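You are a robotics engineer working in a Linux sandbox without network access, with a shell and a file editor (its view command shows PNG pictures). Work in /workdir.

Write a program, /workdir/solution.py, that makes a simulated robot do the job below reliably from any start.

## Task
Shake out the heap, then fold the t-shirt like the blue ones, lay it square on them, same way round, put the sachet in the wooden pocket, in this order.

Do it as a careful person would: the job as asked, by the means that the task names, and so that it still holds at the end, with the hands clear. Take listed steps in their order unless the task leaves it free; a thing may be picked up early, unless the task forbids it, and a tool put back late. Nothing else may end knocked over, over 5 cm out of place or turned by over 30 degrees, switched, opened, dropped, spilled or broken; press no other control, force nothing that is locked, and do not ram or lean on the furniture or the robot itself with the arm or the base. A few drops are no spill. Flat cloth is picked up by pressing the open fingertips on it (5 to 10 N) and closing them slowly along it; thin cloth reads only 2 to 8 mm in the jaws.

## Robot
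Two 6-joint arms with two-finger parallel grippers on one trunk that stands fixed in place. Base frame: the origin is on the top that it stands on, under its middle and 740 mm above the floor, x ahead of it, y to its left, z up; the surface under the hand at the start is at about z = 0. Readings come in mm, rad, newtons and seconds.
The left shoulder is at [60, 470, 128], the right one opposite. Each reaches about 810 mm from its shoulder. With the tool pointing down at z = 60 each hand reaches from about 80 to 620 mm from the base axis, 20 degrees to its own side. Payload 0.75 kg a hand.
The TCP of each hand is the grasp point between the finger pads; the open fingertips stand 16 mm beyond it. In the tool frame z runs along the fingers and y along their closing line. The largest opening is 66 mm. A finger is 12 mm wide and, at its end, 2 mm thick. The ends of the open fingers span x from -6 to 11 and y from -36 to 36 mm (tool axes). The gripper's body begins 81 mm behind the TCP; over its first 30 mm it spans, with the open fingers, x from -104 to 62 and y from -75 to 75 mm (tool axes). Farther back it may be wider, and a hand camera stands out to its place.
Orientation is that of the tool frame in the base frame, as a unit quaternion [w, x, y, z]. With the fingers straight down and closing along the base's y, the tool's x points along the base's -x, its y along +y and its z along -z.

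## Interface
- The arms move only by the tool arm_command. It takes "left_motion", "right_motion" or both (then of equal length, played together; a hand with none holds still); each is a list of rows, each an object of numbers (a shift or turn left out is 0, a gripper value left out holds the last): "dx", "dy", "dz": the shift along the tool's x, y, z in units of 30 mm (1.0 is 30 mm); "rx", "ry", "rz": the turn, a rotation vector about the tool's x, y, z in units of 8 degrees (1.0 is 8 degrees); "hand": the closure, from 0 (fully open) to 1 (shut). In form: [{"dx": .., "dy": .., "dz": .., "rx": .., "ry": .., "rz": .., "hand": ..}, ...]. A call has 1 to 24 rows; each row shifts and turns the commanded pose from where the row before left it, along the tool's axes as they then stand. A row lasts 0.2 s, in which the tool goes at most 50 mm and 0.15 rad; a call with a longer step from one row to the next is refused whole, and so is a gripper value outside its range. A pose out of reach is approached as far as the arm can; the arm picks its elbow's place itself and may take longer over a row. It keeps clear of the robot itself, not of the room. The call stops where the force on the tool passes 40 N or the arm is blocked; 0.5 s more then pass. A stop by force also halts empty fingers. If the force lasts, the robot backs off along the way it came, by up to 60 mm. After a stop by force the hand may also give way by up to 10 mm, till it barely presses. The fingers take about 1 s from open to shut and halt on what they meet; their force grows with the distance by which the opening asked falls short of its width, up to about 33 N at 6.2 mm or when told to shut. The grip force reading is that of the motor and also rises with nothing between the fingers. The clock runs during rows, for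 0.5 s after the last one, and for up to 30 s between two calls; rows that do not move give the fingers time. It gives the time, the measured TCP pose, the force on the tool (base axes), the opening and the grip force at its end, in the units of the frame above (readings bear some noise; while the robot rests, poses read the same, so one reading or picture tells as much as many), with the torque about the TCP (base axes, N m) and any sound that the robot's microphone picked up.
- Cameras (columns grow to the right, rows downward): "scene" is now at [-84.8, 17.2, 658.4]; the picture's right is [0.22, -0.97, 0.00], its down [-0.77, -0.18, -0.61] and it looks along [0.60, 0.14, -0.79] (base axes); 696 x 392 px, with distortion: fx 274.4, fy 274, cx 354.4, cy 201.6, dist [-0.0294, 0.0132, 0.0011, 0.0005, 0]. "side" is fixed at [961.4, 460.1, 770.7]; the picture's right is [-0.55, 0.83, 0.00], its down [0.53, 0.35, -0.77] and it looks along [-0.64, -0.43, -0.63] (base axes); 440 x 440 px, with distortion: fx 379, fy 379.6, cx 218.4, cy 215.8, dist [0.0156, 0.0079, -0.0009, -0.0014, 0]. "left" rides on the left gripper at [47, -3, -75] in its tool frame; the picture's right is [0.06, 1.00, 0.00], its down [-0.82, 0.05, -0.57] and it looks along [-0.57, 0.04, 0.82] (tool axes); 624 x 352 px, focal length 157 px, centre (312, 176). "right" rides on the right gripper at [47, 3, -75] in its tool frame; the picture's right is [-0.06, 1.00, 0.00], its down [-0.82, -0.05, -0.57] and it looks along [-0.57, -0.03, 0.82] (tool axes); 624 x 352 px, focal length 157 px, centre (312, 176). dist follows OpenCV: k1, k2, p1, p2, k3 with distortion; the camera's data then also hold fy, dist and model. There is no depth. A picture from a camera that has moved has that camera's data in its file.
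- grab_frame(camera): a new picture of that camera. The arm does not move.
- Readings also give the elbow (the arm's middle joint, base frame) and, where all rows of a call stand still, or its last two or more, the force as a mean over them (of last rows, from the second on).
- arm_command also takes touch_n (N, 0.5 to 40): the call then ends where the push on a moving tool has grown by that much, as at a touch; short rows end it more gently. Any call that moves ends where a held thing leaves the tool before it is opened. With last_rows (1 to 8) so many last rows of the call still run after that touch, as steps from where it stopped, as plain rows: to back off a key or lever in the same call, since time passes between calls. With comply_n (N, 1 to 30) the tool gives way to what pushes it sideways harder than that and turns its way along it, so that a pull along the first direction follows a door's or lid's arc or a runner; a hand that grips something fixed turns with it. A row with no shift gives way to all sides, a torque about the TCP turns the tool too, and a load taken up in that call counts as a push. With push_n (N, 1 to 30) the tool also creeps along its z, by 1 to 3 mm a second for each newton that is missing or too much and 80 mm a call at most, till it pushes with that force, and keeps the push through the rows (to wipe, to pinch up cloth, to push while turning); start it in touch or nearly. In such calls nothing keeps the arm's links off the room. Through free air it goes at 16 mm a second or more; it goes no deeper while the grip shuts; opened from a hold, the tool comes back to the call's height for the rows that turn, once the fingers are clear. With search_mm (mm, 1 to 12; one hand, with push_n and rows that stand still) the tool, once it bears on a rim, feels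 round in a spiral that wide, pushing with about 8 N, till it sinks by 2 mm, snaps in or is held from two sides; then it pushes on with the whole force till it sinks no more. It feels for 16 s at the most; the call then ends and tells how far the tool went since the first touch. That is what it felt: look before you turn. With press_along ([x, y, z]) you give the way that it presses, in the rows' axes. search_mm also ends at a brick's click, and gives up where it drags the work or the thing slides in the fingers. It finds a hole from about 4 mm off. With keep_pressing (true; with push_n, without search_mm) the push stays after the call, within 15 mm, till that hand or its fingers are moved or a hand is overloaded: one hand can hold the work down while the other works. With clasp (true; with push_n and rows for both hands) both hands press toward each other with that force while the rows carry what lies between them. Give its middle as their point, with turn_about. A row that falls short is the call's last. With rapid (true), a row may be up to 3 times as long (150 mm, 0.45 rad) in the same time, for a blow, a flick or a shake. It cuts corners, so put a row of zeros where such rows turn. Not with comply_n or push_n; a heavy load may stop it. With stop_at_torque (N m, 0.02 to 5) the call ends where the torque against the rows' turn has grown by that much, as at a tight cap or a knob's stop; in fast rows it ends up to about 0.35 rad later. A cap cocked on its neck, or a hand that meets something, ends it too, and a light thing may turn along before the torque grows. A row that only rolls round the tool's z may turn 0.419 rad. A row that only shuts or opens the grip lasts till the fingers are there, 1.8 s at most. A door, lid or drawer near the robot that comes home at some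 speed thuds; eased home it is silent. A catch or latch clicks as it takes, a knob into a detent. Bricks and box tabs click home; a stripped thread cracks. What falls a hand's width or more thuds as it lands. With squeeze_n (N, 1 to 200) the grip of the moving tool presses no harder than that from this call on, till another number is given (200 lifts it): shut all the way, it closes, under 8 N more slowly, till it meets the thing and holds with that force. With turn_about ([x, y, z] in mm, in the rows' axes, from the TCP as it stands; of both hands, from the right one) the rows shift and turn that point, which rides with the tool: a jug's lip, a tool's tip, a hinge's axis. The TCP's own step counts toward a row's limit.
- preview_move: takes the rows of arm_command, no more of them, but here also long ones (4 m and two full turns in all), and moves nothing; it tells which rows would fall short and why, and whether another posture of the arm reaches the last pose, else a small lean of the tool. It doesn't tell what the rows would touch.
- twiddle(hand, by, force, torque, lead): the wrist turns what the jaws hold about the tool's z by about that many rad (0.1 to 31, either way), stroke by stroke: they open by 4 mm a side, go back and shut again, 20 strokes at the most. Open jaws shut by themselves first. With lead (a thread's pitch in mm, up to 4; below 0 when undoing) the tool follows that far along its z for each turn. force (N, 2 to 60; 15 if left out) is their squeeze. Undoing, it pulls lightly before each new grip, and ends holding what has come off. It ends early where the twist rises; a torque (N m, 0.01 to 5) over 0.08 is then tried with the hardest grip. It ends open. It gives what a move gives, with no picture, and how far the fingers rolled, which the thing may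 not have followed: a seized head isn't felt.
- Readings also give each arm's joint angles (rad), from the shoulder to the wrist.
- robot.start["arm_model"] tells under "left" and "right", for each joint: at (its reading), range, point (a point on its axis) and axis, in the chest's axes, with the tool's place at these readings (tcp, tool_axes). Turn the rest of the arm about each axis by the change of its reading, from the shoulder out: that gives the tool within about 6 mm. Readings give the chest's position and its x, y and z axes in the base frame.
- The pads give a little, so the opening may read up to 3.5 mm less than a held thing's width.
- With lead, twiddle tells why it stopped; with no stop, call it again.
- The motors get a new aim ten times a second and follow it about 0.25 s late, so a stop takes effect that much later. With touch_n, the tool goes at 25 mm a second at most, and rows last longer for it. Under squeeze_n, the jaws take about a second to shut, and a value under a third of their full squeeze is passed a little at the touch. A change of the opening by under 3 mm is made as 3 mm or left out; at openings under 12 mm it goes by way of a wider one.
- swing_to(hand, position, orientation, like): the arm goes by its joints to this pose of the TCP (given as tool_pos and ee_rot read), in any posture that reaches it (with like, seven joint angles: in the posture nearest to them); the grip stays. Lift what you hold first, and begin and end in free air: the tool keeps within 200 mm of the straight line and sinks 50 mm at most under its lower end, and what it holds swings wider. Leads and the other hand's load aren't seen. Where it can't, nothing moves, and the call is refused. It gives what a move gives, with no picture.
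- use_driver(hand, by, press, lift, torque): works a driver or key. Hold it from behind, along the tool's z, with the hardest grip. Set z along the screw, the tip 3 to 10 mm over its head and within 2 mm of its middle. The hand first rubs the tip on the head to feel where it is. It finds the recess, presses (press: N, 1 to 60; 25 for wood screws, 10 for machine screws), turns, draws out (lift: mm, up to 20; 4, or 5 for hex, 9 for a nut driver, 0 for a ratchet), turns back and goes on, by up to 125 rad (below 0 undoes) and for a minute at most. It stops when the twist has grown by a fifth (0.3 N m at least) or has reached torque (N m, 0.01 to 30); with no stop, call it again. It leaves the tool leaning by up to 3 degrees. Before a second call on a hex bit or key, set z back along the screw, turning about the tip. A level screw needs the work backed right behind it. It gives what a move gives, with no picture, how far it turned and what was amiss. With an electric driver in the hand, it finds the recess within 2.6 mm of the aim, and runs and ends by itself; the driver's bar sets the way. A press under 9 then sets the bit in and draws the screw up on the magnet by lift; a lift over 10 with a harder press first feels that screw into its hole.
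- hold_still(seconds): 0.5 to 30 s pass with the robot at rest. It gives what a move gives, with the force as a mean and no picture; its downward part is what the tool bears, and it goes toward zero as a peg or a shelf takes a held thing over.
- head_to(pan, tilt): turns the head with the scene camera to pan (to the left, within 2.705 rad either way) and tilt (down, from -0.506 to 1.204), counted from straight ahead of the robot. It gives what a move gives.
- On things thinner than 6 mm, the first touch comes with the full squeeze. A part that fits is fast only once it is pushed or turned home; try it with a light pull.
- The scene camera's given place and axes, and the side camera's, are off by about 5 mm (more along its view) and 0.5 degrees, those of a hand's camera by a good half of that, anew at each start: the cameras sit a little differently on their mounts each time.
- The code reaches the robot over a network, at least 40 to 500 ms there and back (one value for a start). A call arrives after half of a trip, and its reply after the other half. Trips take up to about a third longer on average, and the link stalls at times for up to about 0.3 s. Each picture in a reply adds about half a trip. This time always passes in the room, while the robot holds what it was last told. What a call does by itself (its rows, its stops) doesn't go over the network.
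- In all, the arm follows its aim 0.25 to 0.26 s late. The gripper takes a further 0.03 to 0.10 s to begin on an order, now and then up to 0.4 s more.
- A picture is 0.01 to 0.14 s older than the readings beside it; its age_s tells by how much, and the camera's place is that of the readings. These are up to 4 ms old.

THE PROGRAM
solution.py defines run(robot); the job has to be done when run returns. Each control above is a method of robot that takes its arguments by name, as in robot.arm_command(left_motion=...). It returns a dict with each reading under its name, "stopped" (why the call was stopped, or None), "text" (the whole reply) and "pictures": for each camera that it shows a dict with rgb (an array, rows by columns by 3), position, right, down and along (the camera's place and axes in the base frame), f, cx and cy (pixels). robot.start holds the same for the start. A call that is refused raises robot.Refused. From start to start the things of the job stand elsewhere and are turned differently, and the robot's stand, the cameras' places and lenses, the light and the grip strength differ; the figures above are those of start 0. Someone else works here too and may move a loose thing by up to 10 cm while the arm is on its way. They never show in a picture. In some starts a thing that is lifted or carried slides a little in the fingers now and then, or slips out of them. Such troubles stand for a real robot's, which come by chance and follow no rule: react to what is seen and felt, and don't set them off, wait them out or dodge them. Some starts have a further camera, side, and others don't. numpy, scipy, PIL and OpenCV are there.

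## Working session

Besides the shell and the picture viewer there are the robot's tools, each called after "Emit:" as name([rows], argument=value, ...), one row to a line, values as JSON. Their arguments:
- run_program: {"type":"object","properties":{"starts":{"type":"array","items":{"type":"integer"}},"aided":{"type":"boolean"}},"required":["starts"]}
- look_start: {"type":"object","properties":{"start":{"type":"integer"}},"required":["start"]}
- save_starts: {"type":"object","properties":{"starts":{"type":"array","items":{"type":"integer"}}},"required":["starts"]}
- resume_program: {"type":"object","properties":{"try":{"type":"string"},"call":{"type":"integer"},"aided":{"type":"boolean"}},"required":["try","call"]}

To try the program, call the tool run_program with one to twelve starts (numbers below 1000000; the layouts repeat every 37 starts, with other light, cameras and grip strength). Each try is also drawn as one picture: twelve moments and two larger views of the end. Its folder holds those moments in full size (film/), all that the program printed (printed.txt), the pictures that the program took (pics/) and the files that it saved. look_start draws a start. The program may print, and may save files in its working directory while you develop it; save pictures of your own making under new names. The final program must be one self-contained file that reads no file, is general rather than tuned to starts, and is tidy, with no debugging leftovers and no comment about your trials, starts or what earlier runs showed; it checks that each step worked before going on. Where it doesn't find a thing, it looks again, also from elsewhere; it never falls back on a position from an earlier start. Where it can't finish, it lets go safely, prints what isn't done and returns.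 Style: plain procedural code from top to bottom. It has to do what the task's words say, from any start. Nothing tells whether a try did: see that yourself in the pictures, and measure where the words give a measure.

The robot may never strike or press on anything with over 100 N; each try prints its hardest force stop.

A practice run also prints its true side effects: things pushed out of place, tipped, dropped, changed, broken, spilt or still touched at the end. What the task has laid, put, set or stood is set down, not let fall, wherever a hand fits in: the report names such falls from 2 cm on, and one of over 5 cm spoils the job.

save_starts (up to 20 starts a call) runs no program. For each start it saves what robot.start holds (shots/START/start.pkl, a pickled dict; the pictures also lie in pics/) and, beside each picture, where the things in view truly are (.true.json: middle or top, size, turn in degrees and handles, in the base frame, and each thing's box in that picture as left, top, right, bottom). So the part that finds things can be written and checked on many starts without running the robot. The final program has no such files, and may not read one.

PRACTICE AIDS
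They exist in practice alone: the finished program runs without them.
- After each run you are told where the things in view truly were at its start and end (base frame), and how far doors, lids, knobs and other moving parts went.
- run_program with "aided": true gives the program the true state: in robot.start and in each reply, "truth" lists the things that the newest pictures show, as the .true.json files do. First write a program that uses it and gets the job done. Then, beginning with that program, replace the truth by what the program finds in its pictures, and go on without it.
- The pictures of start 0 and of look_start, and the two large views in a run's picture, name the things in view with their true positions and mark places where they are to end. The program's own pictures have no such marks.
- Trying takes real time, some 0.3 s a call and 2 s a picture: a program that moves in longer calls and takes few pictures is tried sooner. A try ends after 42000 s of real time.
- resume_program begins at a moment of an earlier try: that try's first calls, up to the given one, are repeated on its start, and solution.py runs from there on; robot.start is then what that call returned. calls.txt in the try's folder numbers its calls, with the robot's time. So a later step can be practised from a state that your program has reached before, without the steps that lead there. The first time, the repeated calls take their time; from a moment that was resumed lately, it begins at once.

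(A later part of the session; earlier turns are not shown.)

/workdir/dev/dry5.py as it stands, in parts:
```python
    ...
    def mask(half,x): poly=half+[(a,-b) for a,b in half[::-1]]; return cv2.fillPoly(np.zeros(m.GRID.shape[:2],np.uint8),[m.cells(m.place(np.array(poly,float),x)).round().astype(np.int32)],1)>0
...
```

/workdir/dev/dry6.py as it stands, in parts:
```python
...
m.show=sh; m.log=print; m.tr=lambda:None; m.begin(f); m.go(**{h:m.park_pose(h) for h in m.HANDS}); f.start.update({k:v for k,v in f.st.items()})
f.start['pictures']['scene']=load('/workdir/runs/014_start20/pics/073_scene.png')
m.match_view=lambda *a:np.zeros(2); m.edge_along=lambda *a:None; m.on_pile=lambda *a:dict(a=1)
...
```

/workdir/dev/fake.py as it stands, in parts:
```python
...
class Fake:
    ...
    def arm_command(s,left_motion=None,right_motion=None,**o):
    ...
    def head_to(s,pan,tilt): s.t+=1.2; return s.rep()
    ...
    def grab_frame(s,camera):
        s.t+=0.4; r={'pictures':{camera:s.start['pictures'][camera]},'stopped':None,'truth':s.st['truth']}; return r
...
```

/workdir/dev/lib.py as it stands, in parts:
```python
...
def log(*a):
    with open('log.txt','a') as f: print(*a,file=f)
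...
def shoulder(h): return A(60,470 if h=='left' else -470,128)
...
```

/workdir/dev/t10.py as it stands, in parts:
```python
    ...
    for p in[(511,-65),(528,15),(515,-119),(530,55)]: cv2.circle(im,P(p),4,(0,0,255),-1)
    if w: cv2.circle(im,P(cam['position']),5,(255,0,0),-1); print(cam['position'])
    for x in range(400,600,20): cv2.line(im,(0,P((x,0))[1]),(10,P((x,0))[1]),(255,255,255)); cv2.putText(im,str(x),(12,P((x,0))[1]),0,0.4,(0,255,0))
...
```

```bash
mkdir -p /workdir/src && cd /workdir/src && cat > a_head.py <<'E'
"""Shake out a t-shirt, fold it, lay it on its pile and put the sachet in the wooden pocket.

Both hands spread the heap, take the shirt by its hem, shake it and lay it out front down. They fold in its sides and
fold the hem onto the shoulders. Only one arm reaches the pile, so the board under it is slid nearer while both hands
turn the folded shirt over onto the pile, and is then slid back. The sachet comes last.

Lengths are in mm and headings in degrees. A frame is (x, y, heading) on the table; in it, u runs along the heading
and v to its left. A hand's place is that of its fingertips. A step that fails raises RuntimeError with the reason.
"""
import cv2
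import numpy as np
from numpy.linalg import norm
from scipy import ndimage, optimize
from scipy.spatial.transform import Rotation

HANDS = ('left', 'right')
SIDE = {'left': 1, 'right': -1}
SHOULDER = {'left': np.array([60., 470., 128.]), 'right': np.array([60., -470., 128.])}
UPPER_ARM, FOREARM, WRIST_TO_TIP, TCP_TO_TIP = 305.9, 300., 216., 16.
FULL_OPENING = 66.
FAST = 95.                                  # mm a row, in free air

SHIRT_WIDTH = 316.
PILE = np.array([229., 189.])
PILE_TOP = 50.
BOARD = np.array([340., 230.])
BOARD_TOP, POCKET_FLOOR = 6., 8.
BOARD_MIDDLE, PILE_MIDDLE = 129., 177.      # how far these lie beyond the middle of the pocket

CELL = 2.                                   # the grid on which the table is seen from above
ORIGIN = np.array([-100., -700.])
GRID = np.stack(np.meshgrid(np.arange(-100, 880, CELL), np.arange(-700, 700, CELL)), -1)

S = {}                                      # the robot, its newest readings, its orders and what it has learnt


# Geometry

def vec(*values):
    return np.array(values, float)


def unit(v):
    return v / max(norm(v), 1e-9)


def perp(v):
    return vec(-v[1], v[0])


def along(degrees):
    return vec(np.cos(np.radians(degrees)), np.sin(np.radians(degrees)))


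def heading(v):
    return float(np.degrees(np.arctan2(v[1], v[0])))


def on_level(xy, z):
    xy = np.asarray(xy, float)[..., :2]
    return np.concatenate([xy, np.full(xy.shape[:-1] + (1,), float(z))], -1)


def place(points, frame):
    """Points given in a frame, on the table."""
    points = np.asarray(points, float)
    return frame[:2] + points[..., :1] * along(frame[2]) + points[..., 1:2] * perp(along(frame[2]))


def to_frame(points, frame):
    return (points[..., :2] - frame[:2]) @ np.column_stack([along(frame[2]), perp(along(frame[2]))])


def spot(frame, hand, u, v):
    """The point u along a frame and v out to this hand's side of it."""
    return place((u, v * SIDE[hand]), frame)


def outward(frame, hand):
    return perp(along(frame[2])) * SIDE[hand]


def rotation(vector):
    return Rotation.from_rotvec(vector).as_matrix()


def turn_from(a, b):
    return Rotation.from_matrix(a.T @ b).as_rotvec()


def blend(a, b, share):
    return a @ rotation(share * turn_from(a, b))


def tipped(R, toward, degrees):
    """The orientation R with its fingers swung toward a heading."""
    return rotation(on_level(perp(along(toward)), 0) * -np.radians(degrees)) @ R


def facing(head, tilt=0.):
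    """A hand whose fingers close across that heading and lean that far toward it."""
    return tipped(np.column_stack([on_level(-along(head), 0), on_level(perp(along(head)), 0), (0, 0, -1)]), head, tilt)


# What the arms reach

def bearing(hand, p):
    return heading(p[:2] - SHOULDER[hand][:2])


def distance(hand, p):
    return norm(p[..., :2] - SHOULDER[hand][:2], axis=-1)


def joints(hand, p, R):
    """The joint angles with the elbow up, or None if the arm is too short."""
    wrist = p - WRIST_TO_TIP * R[:, 2] - SHOULDER[hand]
    bend = (wrist @ wrist - UPPER_ARM ** 2 - FOREARM ** 2) / (2 * UPPER_ARM * FOREARM)
    if abs(bend) > 1:
        return None
    pan, elbow = np.arctan2(wrist[1], wrist[0]), np.arccos(bend)
    lean = np.arctan2(norm(wrist[:2]), wrist[2]) - np.arctan2(FOREARM * np.sin(elbow), UPPER_ARM + FOREARM * bend)
    M = (rotation((0, 0, pan)) @ rotation((0, lean + elbow, 0))).T @ R
    return vec(pan, lean - 0.197, elbow + 0.197, np.arctan2(M[1, 2], M[0, 2]), np.arccos(np.clip(M[2, 2], -1, 1)),
               np.arctan2(M[2, 1], -M[2, 0]))


def reaches(hand, p, R):
    q = joints(hand, p, R)
    return q is not None and (q[1:] > (-1.7, 0.72, -2.8, 0.15, -2.95)).all() \
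        and (q[1:] < (1.17, 2.9, 2.8, 2.12, 2.95)).all()


def leaning(hand, points, head, least=0, pitch=(0, 0), most=56):
    """A hand with that heading, tilted no more than it takes to reach all the points."""
    for tilt in np.arange(least, most + 1, 2.):
        R = tipped(facing(head, tilt), *pitch)
        if all(reaches(hand, p, R) for p in points):
            break
    else: log('   no reach', hand, np.round(points))  #dev
    return R


def point(xy, z, R, closed=None, pace=None):
    """A waypoint; without a closure the fingers stay as they are."""
    return on_level(xy, z), R, closed, pace


def way(hand, xy, z, R, closed=None, pace=None):
    """A waypoint, tilted away from the shoulder if the arm needs that."""
    p = on_level(xy, z)
    tilted = (tipped(R, bearing(hand, p), tilt) for tilt in range(0, 80, 2))
    return p, next((Q for Q in tilted if reaches(hand, p, Q)), R), closed, pace


def aloft(hand, xy, z, least):
    """A waypoint with the hand pointing away from its shoulder."""
    return point(xy, z, leaning(hand, [on_level(xy, z)], bearing(hand, xy), least, most=88))


def raised(hand, z, pace=None):
    p, R = S['aim'][hand]
    return way(hand, p, max(p[2], z), R, None, pace)


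def parked(hand, x=200, y=420):
    return point((x, y * SIDE[hand]), 265, facing(-25 * SIDE[hand], 20), None, FAST)


# Moving

def measured(hand):
    w, x, y, z = S['reading'][hand + '_ee_rot']
    R = Rotation.from_quat([x, y, z, w]).as_matrix()
    return S['reading'][hand + '_tool_pos'] + TCP_TO_TIP * R[:, 2], R


def aim(hand):
    return S['aim'][hand][0]


def lag(hand):
    """Where the soft arm has got to, less where it was sent."""
    return measured(hand)[0] - aim(hand)


def force(hand):
    return vec(*S['reading'][hand + '_force'])


def opening(hand):
    return S['reading'][hand + '_gripper_width']


def holds(hand):
    return S['closed'][hand] == 1 and opening(hand) > 0.7


def closure(mm):
    return float(np.clip(1 - mm / FULL_OPENING, 0, 1))


def rows_for(hand, path):
    """The rows that lead a hand through a list of (place, orientation, closure), and whether they are rapid."""
    rows, rapid = [], False
    for p, R, closed in path:
        p0, R0 = S['aim'][hand]
        shift, turn = R0.T @ (p - p0 - TCP_TO_TIP * (R - R0)[:, 2]), turn_from(R0, R)
        rapid = rapid or norm(shift) > 49.5 or norm(turn) > 0.148
        values = *shift / 30, *np.degrees(turn) / 8, closed
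        rows.append(dict(zip(('dx', 'dy', 'dz', 'rx', 'ry', 'rz', 'hand'), map(float, values))))
        S['aim'][hand], S['closed'][hand] = (p, R), closed
    return rows, rapid


def play(paths):
    """Play the hands' paths together; gives the reason if they were cut short."""
    count = max(map(len, paths.values()))
    for first in range(0, count, 24):
        call = {}
        for hand, path in paths.items():
            call[hand + '_motion'], rapid = rows_for(hand, (path + path[-1:] * count)[first:min(first + 24, count)])
            if rapid:
                call['rapid'] = True
            if S['told'][hand] != S['squeeze']:
                call['squeeze_n'] = S['told'][hand] = S['squeeze']
        S['reading'] = S['robot'].arm_command(**call)
        short = [line for line in S['reading']['text'].splitlines() if 'out of reach' in line]
        if S['reading']['stopped'] or short:
            S['aim'].update({hand: measured(hand) for hand in paths})
            log('   STOPPED', S['reading']['time_s'], S['reading']['stopped'], short)  #dev
            return S['reading']['stopped'] or short[0]
    return None


def wrist_turn(hand, a, b):
    """The turn from waypoint a to b, the long way round where the short one passes the wrist's stop."""
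    turn, qa, qb = turn_from(a[1], b[1]), joints(hand, *a[:2]), joints(hand, *b[:2])
    if qa is not None and qb is not None and abs(turn[2]) > 1 and abs(qb[5] - qa[5] - turn[2]) > 4:
        return turn * (1 - 2 * np.pi / norm(turn))
    return turn


def route(ways, pace=45., spin=0.14):
    """Cut equally long lists of waypoints into rows, so that the hands pass them together."""
    now = {hand: (*S['aim'][hand], S['closed'][hand]) for hand in ways}
    paths = {hand: [] for hand in ways}
    for leg in zip(*ways.values()):
        step = min(goal[3] or pace for goal in leg)
        goals = {hand: (p, R, now[hand][2] if closed is None else closed) for hand, (p, R, closed, _) in zip(ways, leg)}
        [log('   unreachable?', h, np.round(g[0]), joints(h, *g[:2])) for h, g in goals.items() if not reaches(h, *g[:2])]  #dev
        turns = {hand: wrist_turn(hand, now[hand], goals[hand]) for hand in ways}
        count = int(np.ceil(max(1, *(norm(goals[hand][0] - now[hand][0]) / step for hand in ways),
                                *(norm(turn) / spin / max(1, step / 50) for turn in turns.values()))))
        for hand, (p, _, closed) in goals.items():
            p0, R0, _ = now[hand]
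            paths[hand] += [(p0 + (p - p0) * k, R0 @ rotation(turns[hand] * k), closed)
                            for k in np.arange(1, count + 1) / count]
        now = goals
    return paths


def insist(trouble):
    if trouble:
        raise RuntimeError(trouble)


def go(ways, pace=45., spin=0.14):
    insist(play(route(ways, pace, spin)))


def carry(ways, pace=45.):
    """Move hands that hold something, and check that they still do."""
    go(ways, pace)
    insist(not all(map(holds, ways)) and 'a hand lost what it held')


def set_fingers(hands, closed, rows=1):
    play({hand: [(*S['aim'][hand], k) for k in np.linspace(S['closed'][hand], closed, rows + 1)[1:]] for hand in hands})


def park(hands, *where):
    """Take open hands up and out of the picture."""
    for _ in range(3):
        if not play(route({hand: [raised(hand, 150, FAST), parked(hand, *where)] for hand in hands})):
            return


def let_go(hands, width=24, sweep=None):
    """Open the fingers, draw them out of the cloth by sweep, and park."""
    first, ways = {}, {}
    for hand in hands:
        p, R = S['aim'][hand]
        first[hand] = [(p, R, closure(max(14, opening(hand) + 8) if sweep else width))]
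        q = p[:2] + (sweep[hand] if sweep else 0)
        ways[hand] = [way(hand, q, p[2] + 8, R, closure(width), 14), way(hand, q, p[2] + 45, R, None, 30),
                      way(hand, q - 25 * along(bearing(hand, q)), max(125, p[2] + 60), R, None, FAST), parked(hand)]
    if play({hand: first[hand] + rest for hand, rest in route(ways).items()}):
        park(hands)


def shake(times):
    paths = {}
    for hand in HANDS:
        p, R = S['aim'][hand]
        paths[hand] = ([(p - (0, 0, 80), R, 1.)] * 2 + [(p, R, 1.)] * 2) * times
    insist(play(paths))


E
cat > b_vision.py <<'E'
# Pictures, seen from above

def picture(camera):
    return S['robot'].grab_frame(camera=camera)['pictures'][camera]


def project(cam, points):
    d = points - cam['position']
    depth = d @ cam['along']
    x, y = d @ cam['right'] / depth, d @ cam['down'] / depth
    k1, k2, p1, p2, k3 = cam.get('dist', [0] * 5)
    r2 = x * x + y * y
    gain = 1 + r2 * (k1 + r2 * (k2 + r2 * k3))
    u = cam['cx'] + cam['f'] * (x * gain + 2 * p1 * x * y + p2 * (r2 + 2 * x * x))
    v = cam['cy'] + cam.get('fy', cam['f']) * (y * gain + p1 * (r2 + 2 * y * y) + 2 * p2 * x * y)
    return np.where((depth > 0.3 * norm(d, axis=-1))[..., None], np.stack([u, v], -1), -9).astype(np.float32)


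def plan_view(cam, z):
    rgb = cv2.GaussianBlur(cam['rgb'].astype(np.float32), (0, 0), 0.6)
    return cv2.remap(rgb, project(cam, on_level(GRID, z)), None, cv2.INTER_LINEAR)


def table_grey(cam):
    """The colour that this picture gives the grey table."""
    if 'grey' not in cam:
        rgb = plan_view(cam, 0)[(np.abs(GRID[..., 0] - 300) < 220) & (np.abs(GRID[..., 1]) < 520)]
        rgb = rgb[(rgb.min(1) > 45) & (rgb.max(1) < 1.35 * rgb.min(1))]
        enough = len(rgb) > 200
        cam['grey'] = np.median(rgb[rgb[:, 1] >= np.percentile(rgb[:, 1], 35)], 0) if enough else vec(150, 150, 145)
    return cam['grey']


def sort_colours(cam, rgb):
    level = np.log(rgb / table_grey(cam) + 0.02)
    rg, gb, light = level[..., 0] - level[..., 1], level[..., 1] - level[..., 2], np.exp(level.max(-1))
    return {'yellow': (light > 0.16) & (gb > 0.24) & (gb > 2.15 * rg),
            'red': (light > 0.16) & (rg > 0.42) & (gb < 1.2 * rg),
            'purple': (light > 0.16) & (rg > 0.05) & (gb < -0.07) & (rg - gb > 0.17),
            'wood': (light > 0.3) & (rg > 0.07) & (gb > 0.08) & (gb <= 2.15 * rg),
            'blue': (light > 0.3) & (rg < -0.075) & (rg + gb < -0.17),
            'grey': (light > 0.33) & (np.abs(rg + 0.01) < 0.1) & (np.abs(gb) < 0.17),
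            'seen': ~grown(light <= 0.03, 4)}


def colours(cam, z):
    """A mask on the grid for each colour, for things at the height z."""
    return sort_colours(cam, plan_view(cam, z))


def hand_picture(hand):
    """A picture from a hand's camera with its own fingers blacked out."""
    cam = picture(hand)
    row, column = np.indices(cam['rgb'].shape[:2])
    between = np.abs(column - cam['cx']) < 0.77 * opening(hand) - 9 + 0.25 * (row - 143)
    cam['rgb'] = np.maximum(cam['rgb'], 1) * ((row < 134) | (between & (row < 260)))[..., None]
    return cam


# Masks on the grid

def cells(points):
    return (points[..., :2] - ORIGIN) / CELL


def sample(image, points):
    c = cells(points)
    return ndimage.map_coordinates(image.astype(np.float32), [c[..., 1], c[..., 0]], order=1)


def disc(mm):
    return cv2.getStructuringElement(cv2.MORPH_ELLIPSE, (2 * round(mm / CELL) + 1,) * 2)


def grown(mask, mm):
    return cv2.dilate(mask.astype(np.uint8), disc(mm)) > 0


def bridged(mask, mm):
    return cv2.morphologyEx(mask.astype(np.uint8), cv2.MORPH_CLOSE, disc(mm)) > 0


def solid_part(mask, mm):
    return cv2.morphologyEx(mask.astype(np.uint8), cv2.MORPH_OPEN, disc(mm)) > 0


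def around(xy, mm):
    return norm(GRID - xy[:2], axis=-1) < mm


def clearance(mask):
    """The distance from the mask, below zero inside it."""
    outside, inside = ndimage.distance_transform_edt(~mask), ndimage.distance_transform_edt(mask)
    return (outside - inside + np.where(mask, 0.5, -0.5)) * CELL


def blob(mask, least_area, bridge=3):
    """The largest patch of the mask, or None if it is too small."""
    labels, count = ndimage.label(solid_part(bridged(mask, bridge), 4))
    sizes = np.bincount(labels.ravel())[1:]
    if count == 0 or sizes.max() * CELL ** 2 < least_area:
        return None
    return ndimage.binary_fill_holes(labels == 1 + sizes.argmax())


def outline(mask, step=3.):
    """Evenly spaced points round the mask, anticlockwise."""
    contour = max(cv2.findContours(mask.astype(np.uint8), cv2.RETR_EXTERNAL, cv2.CHAIN_APPROX_NONE)[0], key=len)
    ring = contour[:, 0] * CELL + ORIGIN
    if cv2.contourArea(ring.astype(np.float32), True) < 0:
        ring = ring[::-1]
    ring = ndimage.gaussian_filter1d(ring, 1.2, axis=0, mode='wrap')
    ring = np.vstack([ring, ring[:1]])
    walked = np.r_[0, np.cumsum(norm(np.diff(ring, axis=0), axis=1))]
    return np.column_stack([np.interp(np.arange(0, walked[-1], step), walked, ring[:, k]) for k in (0, 1)])


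def free_edge(mask, hidden, gap=7):
    """The points of an outline that do not border on what may hide more of the thing."""
    edge = outline(mask)
    return edge[sample(grown(hidden, gap), edge) < 0.5]


# Finding the table, the board, the pile and the sachet

def prism(corners, bottom, top):
    return np.array([(u, s * v, z) for u, v in corners for s in (-1, 1) for z in (bottom, top)], float)


def fit_solid(cam, edge, z, solid, guesses, spread=3.):
    """The frame in which a convex solid, as the camera draws it on level z, has that edge; and the error."""
    eye = cam['position']

    def misfit(frame):
        drawn = eye[:2] + (place(solid, frame) - eye[:2]) * (z - eye[2]) / (solid[:, 2:] - eye[2])
        hull = drawn[cv2.convexHull(drawn.astype(np.float32), returnPoints=False)[:, 0]]
        sides = np.roll(hull, -1, 0) - hull
        normals = np.c_[sides[:, 1], -sides[:, 0]] / norm(sides, axis=1)[:, None]
        return (edge @ normals.T - (hull * normals).sum(1)).max(1)

    fits = [optimize.least_squares(misfit, guess, loss='cauchy', f_scale=spread, max_nfev=30) for guess in guesses]
    best = min(fits, key=lambda fit: fit.cost)
    return best.x, np.median(np.abs(best.fun))


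def find_table(cam):
    c = colours(cam, 0)
    arms = (GRID[..., 0] < 240) & (np.abs(GRID[..., 1]) > 380)
    top = bridged((c['grey'] | c['yellow']) & ~arms, 4)
    main = blob(solid_part(top, 20), 100000)
    if main is None:
        return None
    pile = blob(c['blue'] & grown(main, 260), 15000)
    if pile is not None:
        main |= grown(pile, 110) & solid_part(top, 10) & (GRID[..., 0] < GRID[main][:, 0].max())
    hull = cv2.convexHull(cells(GRID[main]).round().astype(np.int32))
    return cv2.fillConvexPoly(np.zeros(main.shape, np.uint8), hull, 1) > 0


def find_board(cam, near=None):
    """The board's frame: the middle of its pocket and the heading from there to the pile."""
    c = colours(cam, 4)
    wood = c['wood'] & c['seen'] & grown(S['table'], 6)
    if near is None:
        blue = blob(c['blue'] & grown(S['table'], 60), 15000)
        wood = None if blue is None else blob(wood & around(GRID[blue].mean(0), 300), 3500, 5)
        if wood is None:
            return None
        pocket = GRID[np.unravel_index(clearance(wood).argmin(), wood.shape)]
        near = vec(*pocket, heading(GRID[blue].mean(0) - pocket))
    else:
        wood = blob(wood & around(place((70, 0), near), 290), 3000, 5)
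        if wood is None:
            return None
    edge = free_edge(wood, solid_part(c['blue'] | c['yellow'] | c['purple'], 5) | ~c['seen'])
    edge = edge[sample(grown(solid_part(c['grey'], 3), 10), edge) > 0.5]
    if len(edge) < 40:
        return None
    solid = prism([(BOARD_MIDDLE + s * BOARD[0] / 2, BOARD[1] / 2) for s in (-1, 1)], 0, BOARD_TOP)
    board, error = fit_solid(cam, edge, 4, solid, [near + (0, 0, turn) for turn in (-15, 0, 15)], 2.)
    return board if error < 3 and abs(board[2] - near[2]) < 40 else None


def match_board(cam, near, side):
    """The frame close to near in which the board's edges, at the pocket and on one side, part wood from table."""
    rgb = cv2.GaussianBlur(cam['rgb'].astype(np.float32), (0, 0), 1.)
    warmth = np.log((rgb[..., 0] + 6) / (rgb[..., 2] + 6))
    seen = cv2.erode((cam['rgb'].max(-1) > 0).astype(np.uint8), np.ones((7, 7)))
    end = [(BOARD_MIDDLE - BOARD[0] / 2, s * v, -1, 0) for s in (-1, 1) for v in range(72, 112, 4)]
    flank = [(u, side * BOARD[1] / 2, 0, side) for u in range(-36, 64, 5)]
    marks, normals = np.hsplit(np.array(end + flank, float), 2)
    level = np.where(((to_frame(cam['position'], near) - marks) * normals).sum(1) > 0, 1., BOARD_TOP)
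    shifts = np.stack(np.meshgrid(*[np.arange(-30, 31, 1.5)] * 2), -1).reshape(-1, 2)
    best = (-np.inf,)
    for turn in np.arange(-7.5, 8, 1.5):
        step, visible = 0, 1
        for depth in (-4.5, -1.5, 1.5, 4.5):
            points = shifts[:, None] + place(marks + depth * normals, near + (0, 0, turn))
            pixels = project(cam, np.dstack([points, np.broadcast_to(level, points.shape[:2])]))
            step = step - np.sign(depth) * cv2.remap(warmth, pixels, None, cv2.INTER_LINEAR) / 2
            visible = visible * cv2.remap(seen, pixels, None, cv2.INTER_NEAREST)
        votes = np.tanh(step / 0.35) * visible
        score = votes.sum(1) - 0.002 * (shifts ** 2).sum(1) - 0.02 * turn ** 2
        i = score.argmax()
        if score[i] > best[0]:
            best = score[i], near + (*shifts[i], turn), min(votes[i, :len(end)].sum(), votes[i, len(end):].sum())
    return best[1] if best[2] > 3.5 else None


def find_pile(cam, board):
    """The pile's frame: its middle and the heading from its collars to its far end."""
    usual = vec(*place((PILE_MIDDLE, -2), board), board[2])
    c = colours(cam, 42)
    blue = blob(c['blue'] & around(usual, 230), 25000)
    if blue is None:
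        return None
    solid = prism([(110, 78), (100, 89), (-88, 90), (-112, 48)], 40, 43)
    pile, error = fit_solid(cam, free_edge(blue, ~c['seen']), 42, solid, [usual])
    return pile if error < 4 and norm(pile[:2] - usual[:2]) > 20 else usual


def find_sachet(cam, room):
    c = colours(cam, 11)
    patch = blob(c['purple'] & c['seen'] & room, 700, 9)
    edge = [] if patch is None else free_edge(patch, ~c['seen'], 3)
    if len(edge) < 25:
        return None
    guesses = [vec(*GRID[patch].mean(0), turn) for turn in (0, 45, 90, 135)]
    sachet, error = fit_solid(cam, edge, 11, prism([(-31, 20), (31, 20)], 4, 19), guesses)
    return sachet if error < 4 else None


# Finding and measuring the shirt

def find_shirt(cam, z=4):
    c = colours(cam, z)
    yellow = c['yellow'] & grown(S['table'], 10)
    return blob(yellow | (c['red'] & ~c['wood'] & grown(yellow, 8) & S['table']), 8000)


def shows_print(cam, shirt):
    return (solid_part(colours(cam, 6)['red'], 2) & ~grown(~shirt, 8)).sum() * CELL ** 2 > 250


def far_ends(cam, shirt):
    """The two ends of the heap, the left one first; lengths along the line of sight are partly its height."""
    edge = outline(shirt, 4.)
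    sight = unit(edge.mean(0) - cam['position'][:2])
    d = edge[:, None] - edge
    length = np.hypot(0.8 * d @ sight, d @ perp(sight)) * (d[..., 1] > 0.7 * np.abs(d[..., 0]))
    return edge[list(np.unravel_index(length.argmax(), length.shape))]


def corners(edge, arm=11):
    back, ahead = np.roll(edge, arm, 0) - edge, np.roll(edge, -arm, 0) - edge
    angle = np.degrees(np.arctan2(ahead[:, 0] * back[:, 1] - ahead[:, 1] * back[:, 0], (ahead * back).sum(1))) % 360
    return np.flatnonzero((angle == ndimage.minimum_filter1d(angle, arm, mode='wrap')) & (angle < 140))


def find_hem(shirt):
    """The misfit and the two corners of what looks most like the hem; the shirt lies left of the way between them."""
    edge = outline(shirt)
    found, best, steps = corners(edge), (np.inf, None), np.arange(5, 45)
    for i in found:
        for j in found:
            width, count = norm(edge[j] - edge[i]), (j - i) % len(edge)
            if not 215 < width < 350 or 3 * count > 1.45 * width:
                continue
            across = unit(edge[j] - edge[i])
            bow = np.abs((np.roll(edge, -i, 0)[:count] - edge[i]) @ perp(across)).mean()
            lean = sum(np.abs((edge[(k + sign * steps) % len(edge)] - edge[k]) @ across).mean()
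                       for k, sign in ((i, -1), (j, 1)))
            misfit = abs(width - SHIRT_WIDTH + 4) / 20 + bow / 5 + lean / 16
            if misfit < best[0]:
                best = misfit, edge[[i, j]]
    return best


def half_outline(shirt, frame, hand):
    """The outline in a frame, with v counted toward this hand's side."""
    return to_frame(outline(shirt, 2.), frame) * (1, SIDE[hand])


def reach_at(edge, u):
    """How far out such an outline goes at u."""
    return edge[np.abs(edge[:, 0] - u) < 5, 1].max(initial=0)


def side_line(edge, first, last):
    """Offset and slope of the outer edge between two values of u."""
    us = np.arange(first, last, 8.)
    vs = np.array([reach_at(edge, u) for u in us])
    return optimize.least_squares(lambda line: line[0] + line[1] * us - vs, [np.median(vs), 0], loss='soft_l1',
                                  f_scale=2., x_scale=[1, 0.01]).x


def centred(shirt, frame, first, last):
    """The frame moved onto the line midway between the shirt's sides, and the width there."""
    left, right = (side_line(half_outline(shirt, frame, hand), first, last) for hand in HANDS)
    offset, slope = (left - right) / 2
    width = (left + right) @ (1, (first + last) / 2)
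    return vec(*place((0, offset), frame), frame[2] + np.degrees(np.arctan(slope))), width


def ends_at(shirt, frame, v, within):
    """Where the shirt begins and ends along the frame, in a band about v."""
    inside = to_frame(GRID[shirt], frame)
    us = inside[np.abs(inside[:, 1] - v) < within, 0]
    insist(len(us) == 0 and 'the t-shirt has left its place')
    return us.min(), us.max()


def flat_frame(shirt, hem):
    """The frame at the middle of the hem if the shirt lies flat and straight before the robot, else None."""
    frame = vec(*hem.mean(0), heading(perp(hem[1] - hem[0])))
    for _ in range(2):
        frame, width = centred(shirt, frame, 25, 215)
    body = [(u, v) for u in range(15, 400, 6) for v in range(-140, 141, 7) if u < 400 - 0.4 * max(abs(v) - 55, 0)]
    covered = sample(shirt, place(body, frame)).mean()
    log('   frame', np.round(frame, 1), 'width', round(width), 'cover', round(float(covered), 3))  #dev
    in_reach = 70 < frame[0] < 200 and abs(frame[1]) < 160 and abs(frame[2]) < 20
    return frame if covered > 0.93 and 285 < width < 335 and in_reach else None


def edge_along(c, p, out, span):
    """How far from p the yellow ends on the line along out, or None."""
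    steps = np.arange(-span, span, 1.)
    line = p + steps[:, None] * out
    yellow, seen = (np.mean([sample(c[name], line + k * perp(out)) for k in (-4, 0, 4)], 0)
                    for name in ('yellow', 'seen'))
    score = np.cumsum((yellow - 0.5) * seen)
    i = score.argmax()
    return steps[i] if score[i] > 1.5 and score[i] - score[-1] > 1.5 else None


def match_shirt(hand, c, shirt, target):
    """Learn by how much this hand's camera puts the shirt, around target, off the scene camera's."""
    def window(image, middle, size):
        i, j = cells(middle).round().astype(int)
        return np.pad(image.astype(np.float32), size)[j:j + 2 * size + 1, i:i + 2 * size + 1]

    def squares(size):
        k = (np.arange(-size, size + 1, dtype=np.float32) * CELL) ** 2
        return k[:, None] + k

    size, leeway, expected = 55, 14, target + S['offset'][hand]
    weight = window(c['seen'], expected, size) * np.exp(-squares(size) / 5000)
    yellow = window(c['yellow'], expected, size)
    miss = cv2.matchTemplate(window(shirt, target, size + leeway), weight * (1 - 2 * yellow), cv2.TM_CCORR)
    miss += (weight * yellow).sum()
    row, column = np.unravel_index((miss + 0.12 * squares(leeway)).argmin(), miss.shape)
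    log('   match', hand, S['offset'][hand] - vec(column - leeway, row - leeway) * CELL, 'miss', round(float(miss[row, column] / weight.sum()), 3))  #dev
    insist(miss[row, column] > 0.15 * weight.sum() and 'the t-shirt is not where it was seen')
    S['offset'][hand] = S['offset'][hand] - vec(column - leeway, row - leeway) * CELL
    S['offsets'][hand].append(S['offset'][hand])


def scene_error():
    """What both hands agree on in their offsets is the scene camera's own error."""
    return np.mean([np.mean(S['offsets'][hand] or [vec(0, 0)], 0) for hand in HANDS], 0)


# Looking for things

def search(name, find):
    """The scene picture and what find makes of it; the head and the empty arms move until it shows the thing."""
    for view, arms in (((0, 1.0), None), ((0.4, 0.9), None), ((-0.4, 0.9), None), ((0, 0.85), (330, 560)),
                       ((0.4, 1.1), None), ((-0.4, 1.1), (260, 300))):
        if arms:
            park(HANDS, *arms)
        if view != S['view']:
            S['view'], S['reading'] = view, S['robot'].head_to(pan=view[0], tilt=view[1])
        cam = picture('scene')
        found = find(cam)
        if found is not None:
            return cam, found
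        log('   not found', name, view)  #dev
    raise RuntimeError(f'the {name} is not to be seen')


def look_at_shirt():
    return search('t-shirt', find_shirt)[1]


def look_at_board(near=None):
    def find(cam):
        board = find_board(cam, near)
        return find_board(cam) if board is None else board
    return search('board', find)[1]


E
```

```text
(no output)
```

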